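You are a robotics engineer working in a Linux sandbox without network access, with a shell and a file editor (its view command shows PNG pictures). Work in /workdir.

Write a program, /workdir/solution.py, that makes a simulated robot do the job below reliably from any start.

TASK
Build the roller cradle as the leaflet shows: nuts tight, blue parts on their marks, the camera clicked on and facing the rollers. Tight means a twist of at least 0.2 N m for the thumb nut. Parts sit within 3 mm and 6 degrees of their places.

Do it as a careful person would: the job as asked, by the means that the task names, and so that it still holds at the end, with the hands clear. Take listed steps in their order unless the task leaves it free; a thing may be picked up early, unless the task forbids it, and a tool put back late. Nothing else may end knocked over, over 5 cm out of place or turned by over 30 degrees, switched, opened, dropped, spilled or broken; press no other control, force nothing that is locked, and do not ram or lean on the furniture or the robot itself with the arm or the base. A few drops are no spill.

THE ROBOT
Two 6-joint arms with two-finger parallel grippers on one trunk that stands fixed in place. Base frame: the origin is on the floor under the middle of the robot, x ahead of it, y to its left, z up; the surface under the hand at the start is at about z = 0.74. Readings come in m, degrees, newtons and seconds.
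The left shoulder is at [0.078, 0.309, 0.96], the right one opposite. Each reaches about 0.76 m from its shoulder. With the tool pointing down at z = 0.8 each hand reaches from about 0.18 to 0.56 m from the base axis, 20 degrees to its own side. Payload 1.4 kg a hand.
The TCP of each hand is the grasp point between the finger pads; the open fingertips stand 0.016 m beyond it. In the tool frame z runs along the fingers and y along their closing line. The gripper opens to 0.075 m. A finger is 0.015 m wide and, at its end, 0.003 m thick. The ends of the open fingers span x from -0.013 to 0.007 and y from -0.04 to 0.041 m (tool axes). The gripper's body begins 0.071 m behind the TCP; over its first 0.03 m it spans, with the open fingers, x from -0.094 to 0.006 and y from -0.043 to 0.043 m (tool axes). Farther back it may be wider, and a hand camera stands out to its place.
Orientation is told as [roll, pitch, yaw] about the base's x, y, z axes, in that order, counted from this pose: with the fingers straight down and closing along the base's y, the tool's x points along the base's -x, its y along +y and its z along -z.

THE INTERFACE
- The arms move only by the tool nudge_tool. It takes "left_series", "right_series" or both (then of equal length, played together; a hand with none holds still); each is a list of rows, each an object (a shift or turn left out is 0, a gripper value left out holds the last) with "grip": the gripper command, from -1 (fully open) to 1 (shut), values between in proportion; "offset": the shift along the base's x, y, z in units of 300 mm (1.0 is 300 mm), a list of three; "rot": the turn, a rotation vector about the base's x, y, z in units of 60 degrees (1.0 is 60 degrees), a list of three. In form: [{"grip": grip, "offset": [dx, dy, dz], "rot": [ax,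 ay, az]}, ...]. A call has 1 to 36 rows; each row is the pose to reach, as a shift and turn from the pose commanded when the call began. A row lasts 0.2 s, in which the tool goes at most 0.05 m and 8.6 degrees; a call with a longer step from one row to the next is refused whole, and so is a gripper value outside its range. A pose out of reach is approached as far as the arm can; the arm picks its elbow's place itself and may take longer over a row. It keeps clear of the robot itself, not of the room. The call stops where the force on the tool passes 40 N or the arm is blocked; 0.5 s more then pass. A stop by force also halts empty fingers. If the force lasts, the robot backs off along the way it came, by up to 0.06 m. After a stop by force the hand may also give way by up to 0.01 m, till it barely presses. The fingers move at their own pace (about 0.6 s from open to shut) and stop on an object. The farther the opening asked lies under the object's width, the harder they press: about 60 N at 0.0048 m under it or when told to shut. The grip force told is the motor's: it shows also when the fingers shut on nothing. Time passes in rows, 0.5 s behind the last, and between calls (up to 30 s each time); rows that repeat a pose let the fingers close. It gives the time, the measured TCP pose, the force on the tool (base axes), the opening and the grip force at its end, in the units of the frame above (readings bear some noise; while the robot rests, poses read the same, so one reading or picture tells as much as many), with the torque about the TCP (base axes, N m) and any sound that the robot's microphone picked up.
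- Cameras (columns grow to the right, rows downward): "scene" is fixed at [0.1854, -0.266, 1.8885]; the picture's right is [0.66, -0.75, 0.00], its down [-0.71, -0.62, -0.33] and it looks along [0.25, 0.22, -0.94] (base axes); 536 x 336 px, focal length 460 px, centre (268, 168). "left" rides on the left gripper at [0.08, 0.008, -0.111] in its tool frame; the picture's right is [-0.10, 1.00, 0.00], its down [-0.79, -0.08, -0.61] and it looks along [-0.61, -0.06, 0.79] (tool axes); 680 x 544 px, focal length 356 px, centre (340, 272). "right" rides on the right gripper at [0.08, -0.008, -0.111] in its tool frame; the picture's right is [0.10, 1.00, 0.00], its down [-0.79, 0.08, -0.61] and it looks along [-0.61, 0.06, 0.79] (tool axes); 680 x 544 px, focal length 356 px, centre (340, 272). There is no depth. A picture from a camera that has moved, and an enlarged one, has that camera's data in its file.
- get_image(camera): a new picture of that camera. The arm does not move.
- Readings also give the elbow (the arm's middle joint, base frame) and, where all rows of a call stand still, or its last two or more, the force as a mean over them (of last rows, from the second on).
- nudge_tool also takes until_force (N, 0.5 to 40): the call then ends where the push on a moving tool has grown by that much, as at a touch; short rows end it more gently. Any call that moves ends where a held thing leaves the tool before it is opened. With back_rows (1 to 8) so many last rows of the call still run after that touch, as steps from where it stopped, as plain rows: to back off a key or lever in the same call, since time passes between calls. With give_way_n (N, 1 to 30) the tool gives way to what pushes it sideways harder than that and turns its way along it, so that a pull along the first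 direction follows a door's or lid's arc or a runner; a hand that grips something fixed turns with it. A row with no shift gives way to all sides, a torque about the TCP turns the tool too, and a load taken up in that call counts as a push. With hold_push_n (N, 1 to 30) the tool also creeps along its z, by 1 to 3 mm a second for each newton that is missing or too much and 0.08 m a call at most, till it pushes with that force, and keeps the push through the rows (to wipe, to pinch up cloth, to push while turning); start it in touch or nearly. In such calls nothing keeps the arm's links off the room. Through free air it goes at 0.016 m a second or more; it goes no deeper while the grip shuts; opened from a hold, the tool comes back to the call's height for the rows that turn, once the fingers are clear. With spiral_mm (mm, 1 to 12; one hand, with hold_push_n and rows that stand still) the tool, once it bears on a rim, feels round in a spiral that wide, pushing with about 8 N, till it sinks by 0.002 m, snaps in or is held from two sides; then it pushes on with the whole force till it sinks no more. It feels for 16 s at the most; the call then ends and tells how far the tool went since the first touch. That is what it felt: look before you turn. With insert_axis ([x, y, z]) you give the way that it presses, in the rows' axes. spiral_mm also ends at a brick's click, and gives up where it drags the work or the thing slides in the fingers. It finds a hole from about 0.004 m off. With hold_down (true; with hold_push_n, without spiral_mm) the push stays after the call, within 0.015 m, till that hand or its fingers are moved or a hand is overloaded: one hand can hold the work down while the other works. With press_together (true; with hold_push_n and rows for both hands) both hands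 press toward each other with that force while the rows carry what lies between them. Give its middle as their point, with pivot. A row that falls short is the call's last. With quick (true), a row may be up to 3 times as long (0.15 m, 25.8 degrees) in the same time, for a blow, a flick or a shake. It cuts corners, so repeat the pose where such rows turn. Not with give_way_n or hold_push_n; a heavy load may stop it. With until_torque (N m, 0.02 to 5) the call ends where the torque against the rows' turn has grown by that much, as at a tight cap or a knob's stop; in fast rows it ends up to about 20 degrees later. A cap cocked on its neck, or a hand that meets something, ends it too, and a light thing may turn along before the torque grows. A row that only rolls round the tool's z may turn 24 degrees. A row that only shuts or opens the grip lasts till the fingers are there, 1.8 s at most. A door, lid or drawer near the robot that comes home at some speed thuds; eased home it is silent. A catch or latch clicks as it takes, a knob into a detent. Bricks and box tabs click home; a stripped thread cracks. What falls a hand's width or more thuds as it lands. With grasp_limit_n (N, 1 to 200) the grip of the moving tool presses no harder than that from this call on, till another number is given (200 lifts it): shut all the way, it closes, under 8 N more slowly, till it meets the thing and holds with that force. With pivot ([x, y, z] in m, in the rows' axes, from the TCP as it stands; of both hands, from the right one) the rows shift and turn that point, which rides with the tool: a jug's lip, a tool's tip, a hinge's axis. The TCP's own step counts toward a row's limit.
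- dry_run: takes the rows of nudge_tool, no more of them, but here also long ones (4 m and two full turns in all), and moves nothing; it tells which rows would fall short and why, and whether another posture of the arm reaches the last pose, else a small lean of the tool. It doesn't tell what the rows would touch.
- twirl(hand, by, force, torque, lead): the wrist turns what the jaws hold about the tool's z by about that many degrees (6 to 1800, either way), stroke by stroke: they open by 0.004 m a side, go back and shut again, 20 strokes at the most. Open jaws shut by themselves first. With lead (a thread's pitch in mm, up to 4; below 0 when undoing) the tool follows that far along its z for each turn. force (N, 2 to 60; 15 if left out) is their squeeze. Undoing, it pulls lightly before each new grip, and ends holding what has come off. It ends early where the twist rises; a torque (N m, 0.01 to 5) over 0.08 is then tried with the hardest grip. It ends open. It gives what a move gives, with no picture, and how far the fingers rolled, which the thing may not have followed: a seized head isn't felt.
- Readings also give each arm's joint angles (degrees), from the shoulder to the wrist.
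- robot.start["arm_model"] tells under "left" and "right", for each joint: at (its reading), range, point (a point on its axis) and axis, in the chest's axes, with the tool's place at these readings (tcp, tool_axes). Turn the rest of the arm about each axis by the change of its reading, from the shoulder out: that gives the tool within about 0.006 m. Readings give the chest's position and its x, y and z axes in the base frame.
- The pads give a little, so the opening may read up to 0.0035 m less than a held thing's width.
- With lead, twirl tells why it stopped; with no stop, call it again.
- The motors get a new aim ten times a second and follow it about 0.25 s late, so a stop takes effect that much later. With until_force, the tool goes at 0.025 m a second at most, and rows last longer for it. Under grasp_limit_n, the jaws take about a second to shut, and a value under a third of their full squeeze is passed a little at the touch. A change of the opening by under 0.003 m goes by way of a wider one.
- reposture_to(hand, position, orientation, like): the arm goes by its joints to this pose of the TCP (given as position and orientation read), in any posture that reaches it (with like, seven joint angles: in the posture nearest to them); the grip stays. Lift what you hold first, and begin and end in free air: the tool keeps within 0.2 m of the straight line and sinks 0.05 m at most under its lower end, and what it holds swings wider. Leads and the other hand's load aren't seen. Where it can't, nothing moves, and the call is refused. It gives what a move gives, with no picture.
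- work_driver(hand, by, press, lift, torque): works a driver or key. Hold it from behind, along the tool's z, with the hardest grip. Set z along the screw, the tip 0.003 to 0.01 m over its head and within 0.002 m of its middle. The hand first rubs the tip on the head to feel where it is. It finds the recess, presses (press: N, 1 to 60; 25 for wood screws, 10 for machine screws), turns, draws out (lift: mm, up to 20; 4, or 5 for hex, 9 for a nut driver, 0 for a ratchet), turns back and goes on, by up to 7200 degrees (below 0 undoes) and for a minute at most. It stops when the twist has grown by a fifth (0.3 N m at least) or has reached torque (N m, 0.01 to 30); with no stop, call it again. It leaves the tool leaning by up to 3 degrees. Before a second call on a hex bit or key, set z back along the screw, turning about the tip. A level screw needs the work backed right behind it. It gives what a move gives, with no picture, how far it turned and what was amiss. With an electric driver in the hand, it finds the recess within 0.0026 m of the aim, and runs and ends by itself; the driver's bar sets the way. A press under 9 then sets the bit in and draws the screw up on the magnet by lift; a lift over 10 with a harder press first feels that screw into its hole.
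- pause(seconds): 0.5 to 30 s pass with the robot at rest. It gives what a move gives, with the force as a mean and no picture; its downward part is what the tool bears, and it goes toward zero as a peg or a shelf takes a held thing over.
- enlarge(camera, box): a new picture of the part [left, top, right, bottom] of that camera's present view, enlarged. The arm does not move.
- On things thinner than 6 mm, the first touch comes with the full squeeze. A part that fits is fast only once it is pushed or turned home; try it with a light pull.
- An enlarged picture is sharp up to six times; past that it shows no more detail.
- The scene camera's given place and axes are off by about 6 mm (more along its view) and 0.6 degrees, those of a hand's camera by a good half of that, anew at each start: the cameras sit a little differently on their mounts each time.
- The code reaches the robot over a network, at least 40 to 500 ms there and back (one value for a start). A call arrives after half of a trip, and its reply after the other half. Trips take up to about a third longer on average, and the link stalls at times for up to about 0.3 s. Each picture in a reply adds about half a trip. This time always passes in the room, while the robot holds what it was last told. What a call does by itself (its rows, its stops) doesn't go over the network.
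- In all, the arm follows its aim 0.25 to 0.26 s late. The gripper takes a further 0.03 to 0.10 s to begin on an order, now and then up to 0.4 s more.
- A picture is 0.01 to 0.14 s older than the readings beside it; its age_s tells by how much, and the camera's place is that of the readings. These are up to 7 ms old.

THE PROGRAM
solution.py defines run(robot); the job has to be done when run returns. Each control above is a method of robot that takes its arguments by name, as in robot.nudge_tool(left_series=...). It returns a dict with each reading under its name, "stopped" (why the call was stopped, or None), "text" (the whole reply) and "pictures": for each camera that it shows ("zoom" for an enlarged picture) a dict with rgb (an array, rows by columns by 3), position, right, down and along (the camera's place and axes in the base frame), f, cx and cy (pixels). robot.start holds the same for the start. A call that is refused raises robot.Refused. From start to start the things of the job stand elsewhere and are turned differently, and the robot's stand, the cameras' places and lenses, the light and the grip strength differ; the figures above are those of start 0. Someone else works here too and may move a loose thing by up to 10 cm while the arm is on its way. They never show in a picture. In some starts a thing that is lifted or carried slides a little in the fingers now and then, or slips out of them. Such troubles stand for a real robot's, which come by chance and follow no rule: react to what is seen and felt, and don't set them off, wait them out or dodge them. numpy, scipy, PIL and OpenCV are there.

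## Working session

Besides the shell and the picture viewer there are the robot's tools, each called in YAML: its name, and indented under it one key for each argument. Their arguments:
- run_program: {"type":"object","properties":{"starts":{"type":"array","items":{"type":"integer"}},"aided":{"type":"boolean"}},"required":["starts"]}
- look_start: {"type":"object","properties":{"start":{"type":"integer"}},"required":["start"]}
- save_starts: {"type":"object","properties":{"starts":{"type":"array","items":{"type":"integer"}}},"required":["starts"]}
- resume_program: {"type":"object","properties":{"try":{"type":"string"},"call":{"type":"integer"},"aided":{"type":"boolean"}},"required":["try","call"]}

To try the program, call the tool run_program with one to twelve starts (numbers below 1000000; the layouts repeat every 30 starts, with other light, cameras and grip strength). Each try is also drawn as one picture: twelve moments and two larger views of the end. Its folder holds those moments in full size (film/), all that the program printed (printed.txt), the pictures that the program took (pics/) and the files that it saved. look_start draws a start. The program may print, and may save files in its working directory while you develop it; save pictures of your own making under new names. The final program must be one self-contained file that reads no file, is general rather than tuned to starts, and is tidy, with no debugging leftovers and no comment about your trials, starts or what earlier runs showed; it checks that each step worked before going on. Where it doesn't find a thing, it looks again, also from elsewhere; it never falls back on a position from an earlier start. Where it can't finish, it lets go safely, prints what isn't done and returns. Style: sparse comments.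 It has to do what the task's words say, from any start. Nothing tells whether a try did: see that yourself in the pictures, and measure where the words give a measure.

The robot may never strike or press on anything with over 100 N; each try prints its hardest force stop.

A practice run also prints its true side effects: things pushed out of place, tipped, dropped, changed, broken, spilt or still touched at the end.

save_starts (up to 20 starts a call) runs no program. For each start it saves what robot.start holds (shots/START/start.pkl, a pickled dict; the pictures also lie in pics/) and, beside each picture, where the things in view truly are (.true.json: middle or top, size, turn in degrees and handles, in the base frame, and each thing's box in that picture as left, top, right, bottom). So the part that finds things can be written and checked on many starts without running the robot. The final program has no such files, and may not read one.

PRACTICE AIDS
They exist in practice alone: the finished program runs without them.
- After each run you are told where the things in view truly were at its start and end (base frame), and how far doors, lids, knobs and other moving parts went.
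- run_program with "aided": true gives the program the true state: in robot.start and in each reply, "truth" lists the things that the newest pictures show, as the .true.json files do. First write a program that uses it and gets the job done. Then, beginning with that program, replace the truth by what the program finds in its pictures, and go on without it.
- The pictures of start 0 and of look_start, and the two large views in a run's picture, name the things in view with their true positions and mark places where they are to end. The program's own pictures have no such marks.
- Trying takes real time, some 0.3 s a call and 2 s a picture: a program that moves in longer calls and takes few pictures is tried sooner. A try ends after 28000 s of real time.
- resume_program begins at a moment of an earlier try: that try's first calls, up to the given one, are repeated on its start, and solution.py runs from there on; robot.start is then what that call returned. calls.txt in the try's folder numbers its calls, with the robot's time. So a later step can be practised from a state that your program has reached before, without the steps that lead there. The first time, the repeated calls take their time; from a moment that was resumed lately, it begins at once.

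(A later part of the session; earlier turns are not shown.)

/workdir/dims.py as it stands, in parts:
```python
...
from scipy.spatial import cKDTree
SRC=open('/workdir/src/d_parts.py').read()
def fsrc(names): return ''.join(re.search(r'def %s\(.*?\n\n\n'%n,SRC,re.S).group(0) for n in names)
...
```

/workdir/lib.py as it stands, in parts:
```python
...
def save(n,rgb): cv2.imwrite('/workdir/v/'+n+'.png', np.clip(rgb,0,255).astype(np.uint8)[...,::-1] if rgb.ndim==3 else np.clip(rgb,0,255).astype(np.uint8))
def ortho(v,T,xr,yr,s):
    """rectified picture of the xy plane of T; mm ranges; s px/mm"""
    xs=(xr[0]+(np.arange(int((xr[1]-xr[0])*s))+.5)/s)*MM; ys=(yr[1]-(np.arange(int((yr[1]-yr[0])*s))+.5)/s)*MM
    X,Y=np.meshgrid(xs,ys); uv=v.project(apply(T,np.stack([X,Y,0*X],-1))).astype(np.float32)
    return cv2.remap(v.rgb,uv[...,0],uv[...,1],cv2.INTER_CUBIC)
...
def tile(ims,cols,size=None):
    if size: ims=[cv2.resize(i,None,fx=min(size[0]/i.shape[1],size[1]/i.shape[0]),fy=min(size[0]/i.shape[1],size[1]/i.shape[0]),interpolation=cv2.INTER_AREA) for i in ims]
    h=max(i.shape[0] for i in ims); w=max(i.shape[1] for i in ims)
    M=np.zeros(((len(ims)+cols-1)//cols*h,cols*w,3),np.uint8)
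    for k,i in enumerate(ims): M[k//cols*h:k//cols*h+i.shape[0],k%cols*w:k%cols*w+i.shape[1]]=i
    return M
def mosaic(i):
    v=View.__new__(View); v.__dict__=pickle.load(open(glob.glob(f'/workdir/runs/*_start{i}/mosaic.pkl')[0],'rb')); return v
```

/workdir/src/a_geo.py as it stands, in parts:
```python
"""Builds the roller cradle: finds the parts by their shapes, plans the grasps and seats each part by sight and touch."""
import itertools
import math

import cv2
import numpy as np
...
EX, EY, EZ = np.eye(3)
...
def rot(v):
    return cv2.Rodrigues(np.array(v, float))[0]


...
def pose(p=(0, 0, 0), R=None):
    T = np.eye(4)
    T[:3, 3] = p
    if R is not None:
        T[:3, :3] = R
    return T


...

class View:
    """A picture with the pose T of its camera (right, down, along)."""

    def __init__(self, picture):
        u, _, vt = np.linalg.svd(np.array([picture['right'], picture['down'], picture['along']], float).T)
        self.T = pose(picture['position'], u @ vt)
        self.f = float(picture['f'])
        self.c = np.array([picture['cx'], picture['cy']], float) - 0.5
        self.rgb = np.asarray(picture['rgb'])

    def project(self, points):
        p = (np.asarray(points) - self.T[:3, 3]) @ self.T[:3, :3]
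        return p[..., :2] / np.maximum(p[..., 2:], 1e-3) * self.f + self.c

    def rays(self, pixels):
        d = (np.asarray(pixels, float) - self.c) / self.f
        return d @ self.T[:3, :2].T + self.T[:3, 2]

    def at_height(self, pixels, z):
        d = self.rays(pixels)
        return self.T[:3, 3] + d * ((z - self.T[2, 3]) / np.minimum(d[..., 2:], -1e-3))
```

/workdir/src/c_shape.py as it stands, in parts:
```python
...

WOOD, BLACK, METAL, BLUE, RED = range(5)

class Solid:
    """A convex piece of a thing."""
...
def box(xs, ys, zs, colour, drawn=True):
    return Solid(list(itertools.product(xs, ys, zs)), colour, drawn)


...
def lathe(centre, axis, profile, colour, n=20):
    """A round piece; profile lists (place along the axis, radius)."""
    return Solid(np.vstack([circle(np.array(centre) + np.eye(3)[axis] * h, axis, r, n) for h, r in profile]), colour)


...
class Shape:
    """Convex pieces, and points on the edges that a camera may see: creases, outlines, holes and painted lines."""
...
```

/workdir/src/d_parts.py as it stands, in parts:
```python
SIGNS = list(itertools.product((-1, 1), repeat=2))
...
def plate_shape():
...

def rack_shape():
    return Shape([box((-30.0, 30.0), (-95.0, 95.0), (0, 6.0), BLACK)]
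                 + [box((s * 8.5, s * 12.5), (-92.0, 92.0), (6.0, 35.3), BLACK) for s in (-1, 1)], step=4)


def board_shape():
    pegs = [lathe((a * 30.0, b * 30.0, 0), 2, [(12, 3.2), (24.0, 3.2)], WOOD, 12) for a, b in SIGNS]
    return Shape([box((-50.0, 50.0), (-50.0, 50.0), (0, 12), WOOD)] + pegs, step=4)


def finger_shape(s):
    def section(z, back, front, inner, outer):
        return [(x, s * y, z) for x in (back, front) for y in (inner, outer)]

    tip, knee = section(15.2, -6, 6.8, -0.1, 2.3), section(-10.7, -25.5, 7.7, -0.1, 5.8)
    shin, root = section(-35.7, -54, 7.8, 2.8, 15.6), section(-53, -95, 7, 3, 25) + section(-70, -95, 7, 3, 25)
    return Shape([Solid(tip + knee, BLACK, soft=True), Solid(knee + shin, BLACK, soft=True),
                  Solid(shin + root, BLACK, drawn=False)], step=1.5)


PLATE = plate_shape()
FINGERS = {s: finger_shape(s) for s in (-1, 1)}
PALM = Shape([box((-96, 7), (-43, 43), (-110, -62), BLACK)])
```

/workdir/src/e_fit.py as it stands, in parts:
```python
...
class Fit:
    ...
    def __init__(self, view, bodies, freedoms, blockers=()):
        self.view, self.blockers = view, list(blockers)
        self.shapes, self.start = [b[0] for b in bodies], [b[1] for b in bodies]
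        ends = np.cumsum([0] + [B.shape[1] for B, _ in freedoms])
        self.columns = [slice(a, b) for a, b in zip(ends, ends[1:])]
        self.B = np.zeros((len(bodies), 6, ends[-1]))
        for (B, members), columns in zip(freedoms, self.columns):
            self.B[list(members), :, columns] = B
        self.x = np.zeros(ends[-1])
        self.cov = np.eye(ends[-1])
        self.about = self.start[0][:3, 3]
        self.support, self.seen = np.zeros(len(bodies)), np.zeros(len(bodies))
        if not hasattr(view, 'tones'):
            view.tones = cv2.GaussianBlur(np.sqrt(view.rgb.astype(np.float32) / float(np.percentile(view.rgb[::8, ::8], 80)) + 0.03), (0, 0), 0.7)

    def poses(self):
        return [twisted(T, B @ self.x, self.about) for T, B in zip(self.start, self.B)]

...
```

View /workdir/v/a.png

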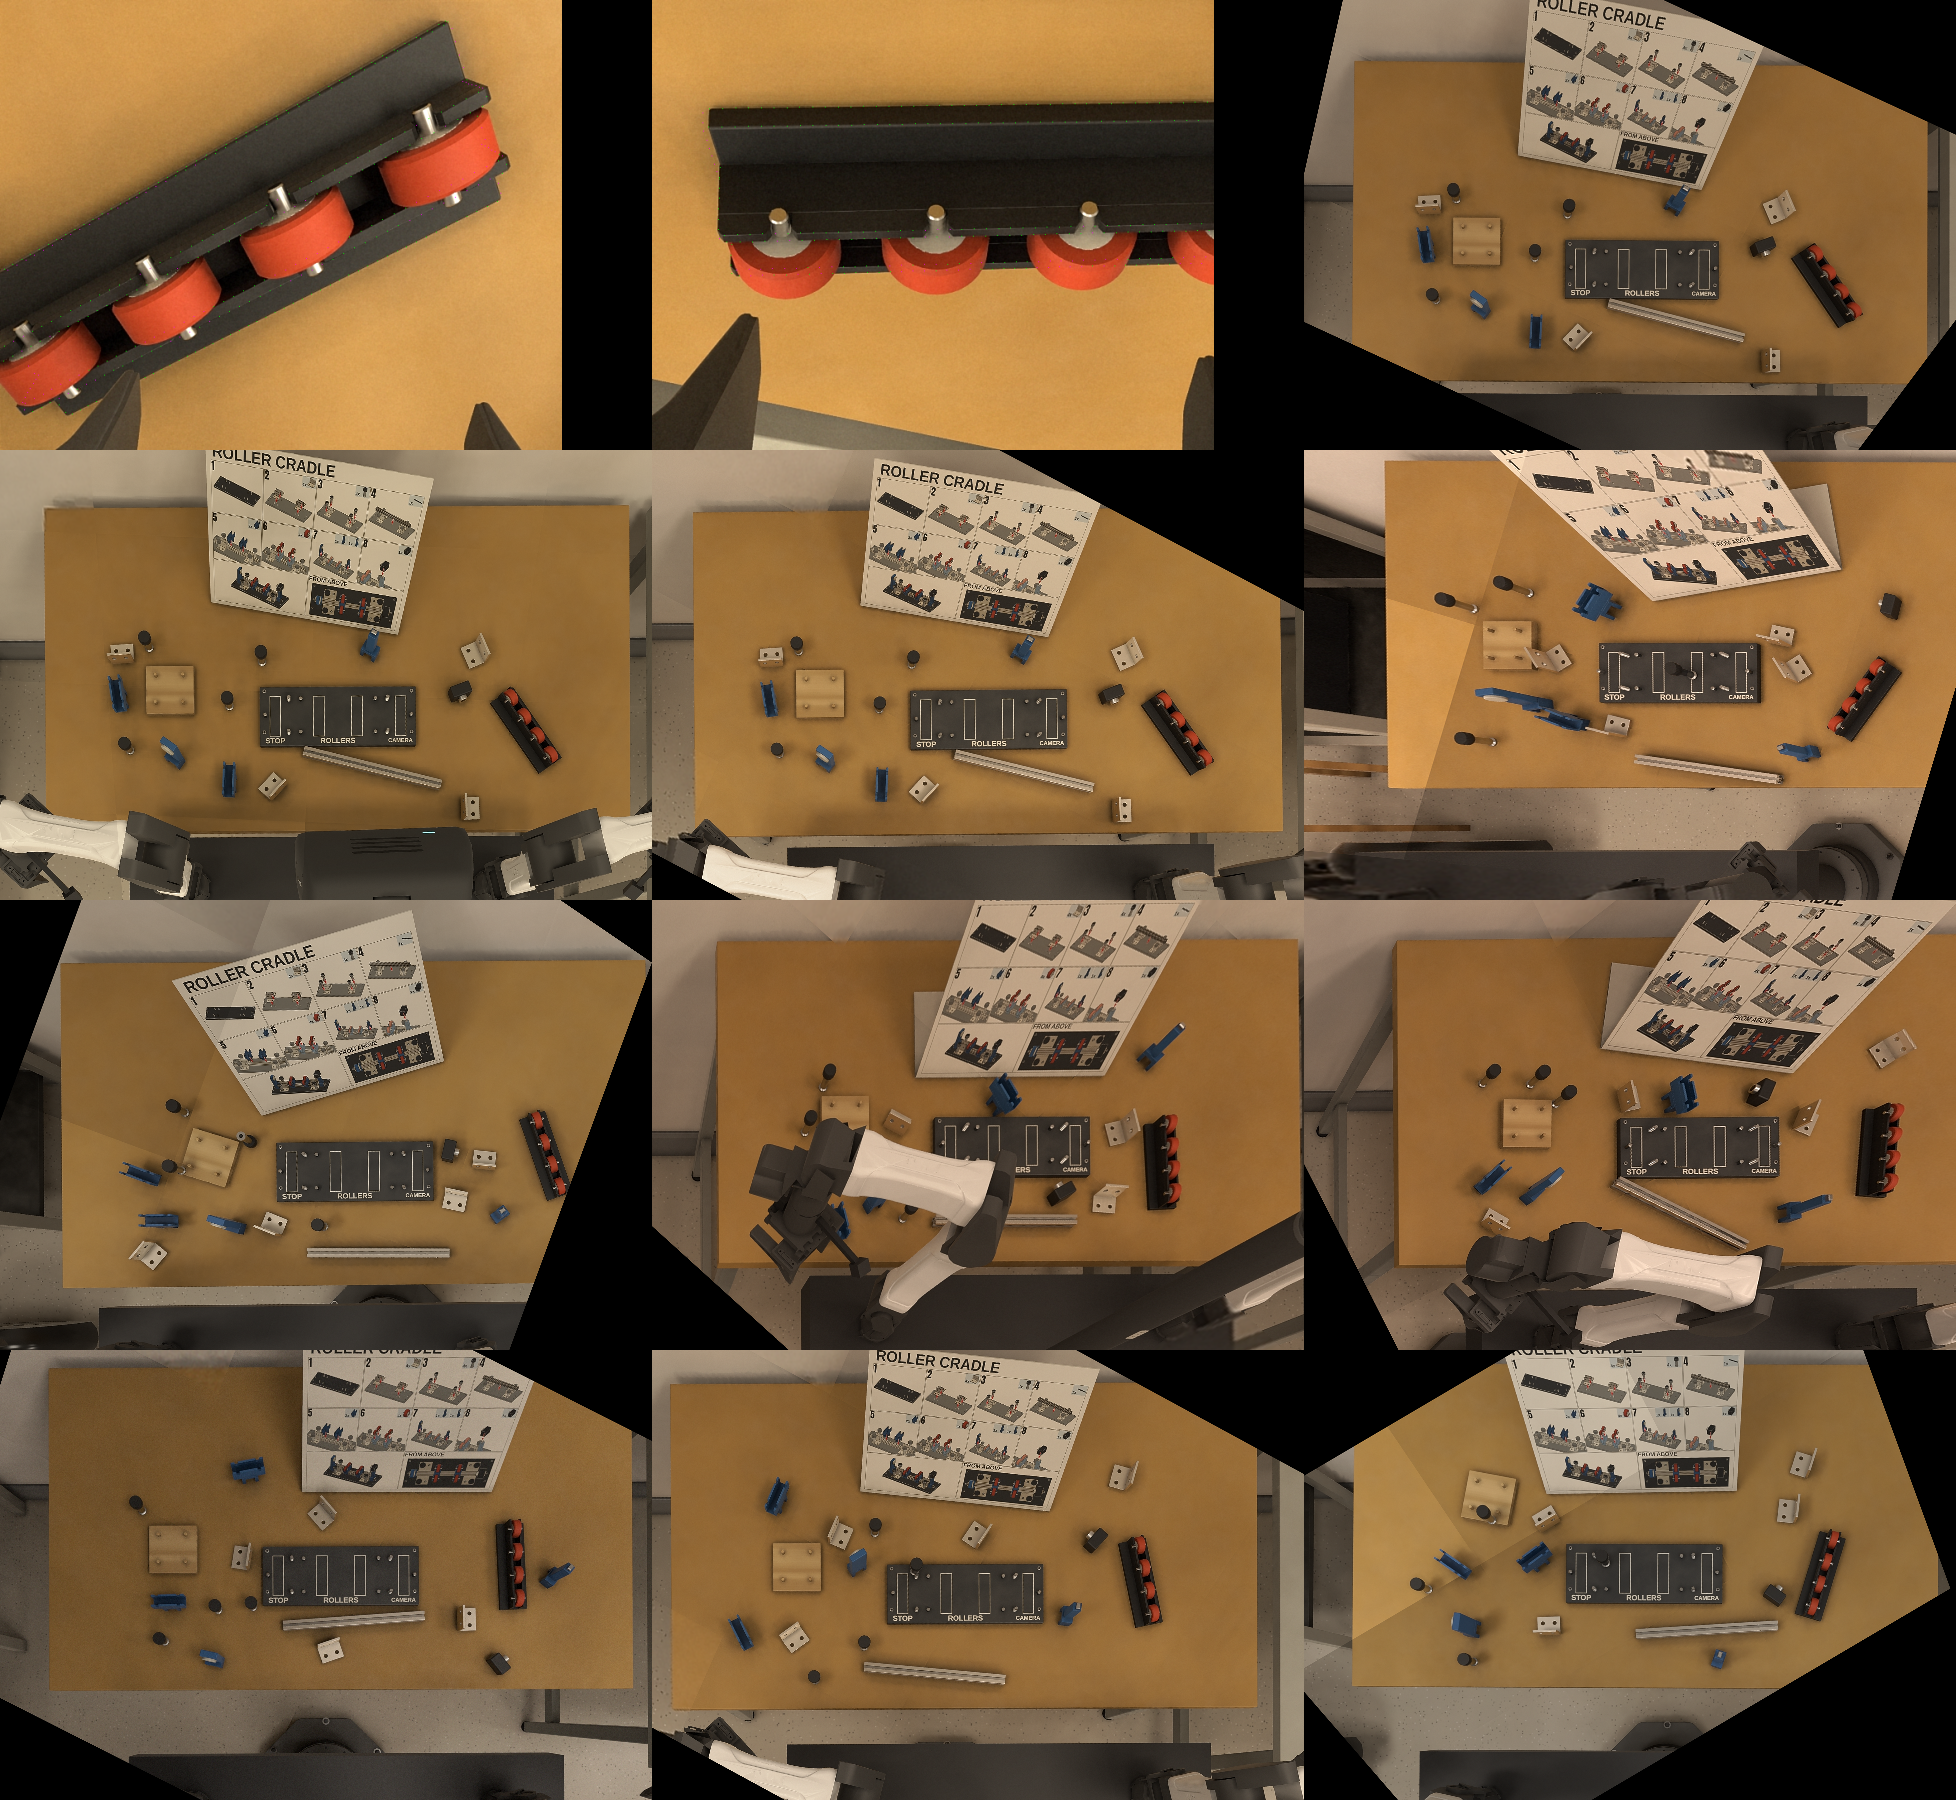

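```bash
cd /workdir && python - <<'E'
s=open('src/d_parts.py').read()
a=s.index('def rack_shape'); b=s.index('def finger_shape')
s=s[:a]+'''def rack_shape():
    return Shape([box((-30, 30), (-95.5, 95.5), (0, 7.5), BLACK)]
                 + [box((s * 8.5, s * 12.5), (-94, 94), (7.5, 35.3), BLACK) for s in (-1, 1)], step=4)


def board_shape():
    pegs = [lathe((a * 30, b * 30, 0), 2, [(12, 3.4), (23, 3.4)], PALE, 12) for a, b in SIGNS]
    return Shape([box((-52, 52), (-52, 52), (0, 12), PALE)] + pegs, step=4)


def leaflet_shape():
    return Shape([Solid([(x, y, z) for y in (-212, 212) for x, z in ((0, 0), (4, 0), (149, 258), (152, 256))], METAL)], step=10)


'''+s[b:]
s=s.replace('PLATE = plate_shape()\n','')
open('src/d_parts.py','w').write(s)
s=open('src/c_shape.py').read()
s=s.replace('WOOD, BLACK, METAL, BLUE, RED = range(5)','WOOD, PALE, BLACK, METAL, BLUE, RED = range(6)')
open('src/c_shape.py','w').write(s)
s=open('src/a_geo.py').read()
s=s.replace('import itertools\nimport math\n','import itertools\nimport math\nfrom functools import cached_property\n')
s=s.replace('''class View:''','''def ramp(x, zero, one):
    return np.clip((x - zero) / (one - zero), 0, 1)


class View:''')
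s+='''
    def shows(self, points, border=0):
        uv = self.project(points)
        return ((uv >= border) & (uv < np.array(self.rgb.shape[1::-1]) - border)).all(-1)

    @cached_property
    def tones(self):
        level = max(float(np.percentile(self.rgb[::8, ::8], 80)), 1)
        return cv2.GaussianBlur(np.sqrt(self.rgb.astype(np.float32) / level + 0.03), (0, 0), 0.7)

    @cached_property
    def colours(self):
        """How much each pixel looks like each material, judged against the table's wood."""
        r, g, b = np.log(cv2.GaussianBlur(self.rgb, (0, 0), 0.8).astype(np.float32) + 6).transpose(2, 0, 1)
        wood = (r - g > 0.08) & (r - g < 0.58) & (g - b > 0.4)
        r0, g0, b0 = [float(np.median(c[wood][::7])) for c in (r, g, b)] if wood.mean() > 0.01 else (5.1, 4.8, 4.1)
        grey, light, red = 1 - (r - b) / (r0 - b0), np.exp(r - r0), ramp(r - g - r0 + g0, 0.22, 0.4) * ramp(g - b, 0.6, 0.45)
        blue = ramp(grey, 1.15, 1.4)
        black = ramp(light - 0.27 * ramp(grey, 0.2, 0.7), 0.36, 0.24) * (1 - blue) * (1 - red)
        plain = (1 - blue) * (1 - red) * (1 - black)
        return np.array([plain * ramp(np.abs(grey), 0.25, 0.12), plain * ramp(grey, 0.03, 0.1) * ramp(grey, 0.4, 0.3) * ramp(light, 0.85, 1),
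                         black, plain * ramp(grey, 0.1, 0.45), blue, red])
'''
open('src/a_geo.py','w').write(s)
s=open('src/e_fit.py').read()
a=s.index("        if not hasattr(view, 'tones')"); b=s.index("\n    def poses")
s=s[:a]+s[b:]
open('src/e_fit.py','w').write(s)
E
cat > t10.py <<'E'
from lib import *
PAL=np.array([(90,60,0),(0,200,0),(255,0,255),(255,255,255),(0,100,255),(255,0,0)])
ims=[]
for i in (7,1,4,10,24,27):
    v=mosaic(i); v.rgb=np.einsum('kij,kc->ijc',v.colours,PAL).clip(0,255).astype(np.uint8); ims.append(ortho(v,pose([0,0,.74],rot(-EZ*math.pi/2)),(-650,650),(200,850),.5))
for st in (7,37,67):
    L=[l for l in pickle.load(open(f'runs/005_start{st}/log.pkl','rb')) if l[0]=='pic']
    for l in (L[2],L[-5]):
        v=View(l[4]); ims.append(np.einsum('kij,kc->ijc',v.colours,PAL).clip(0,255).astype(np.uint8)[:325,:650])
save('a',tile(ims,3))
E
python t10.py
```

```text
(no output)
```

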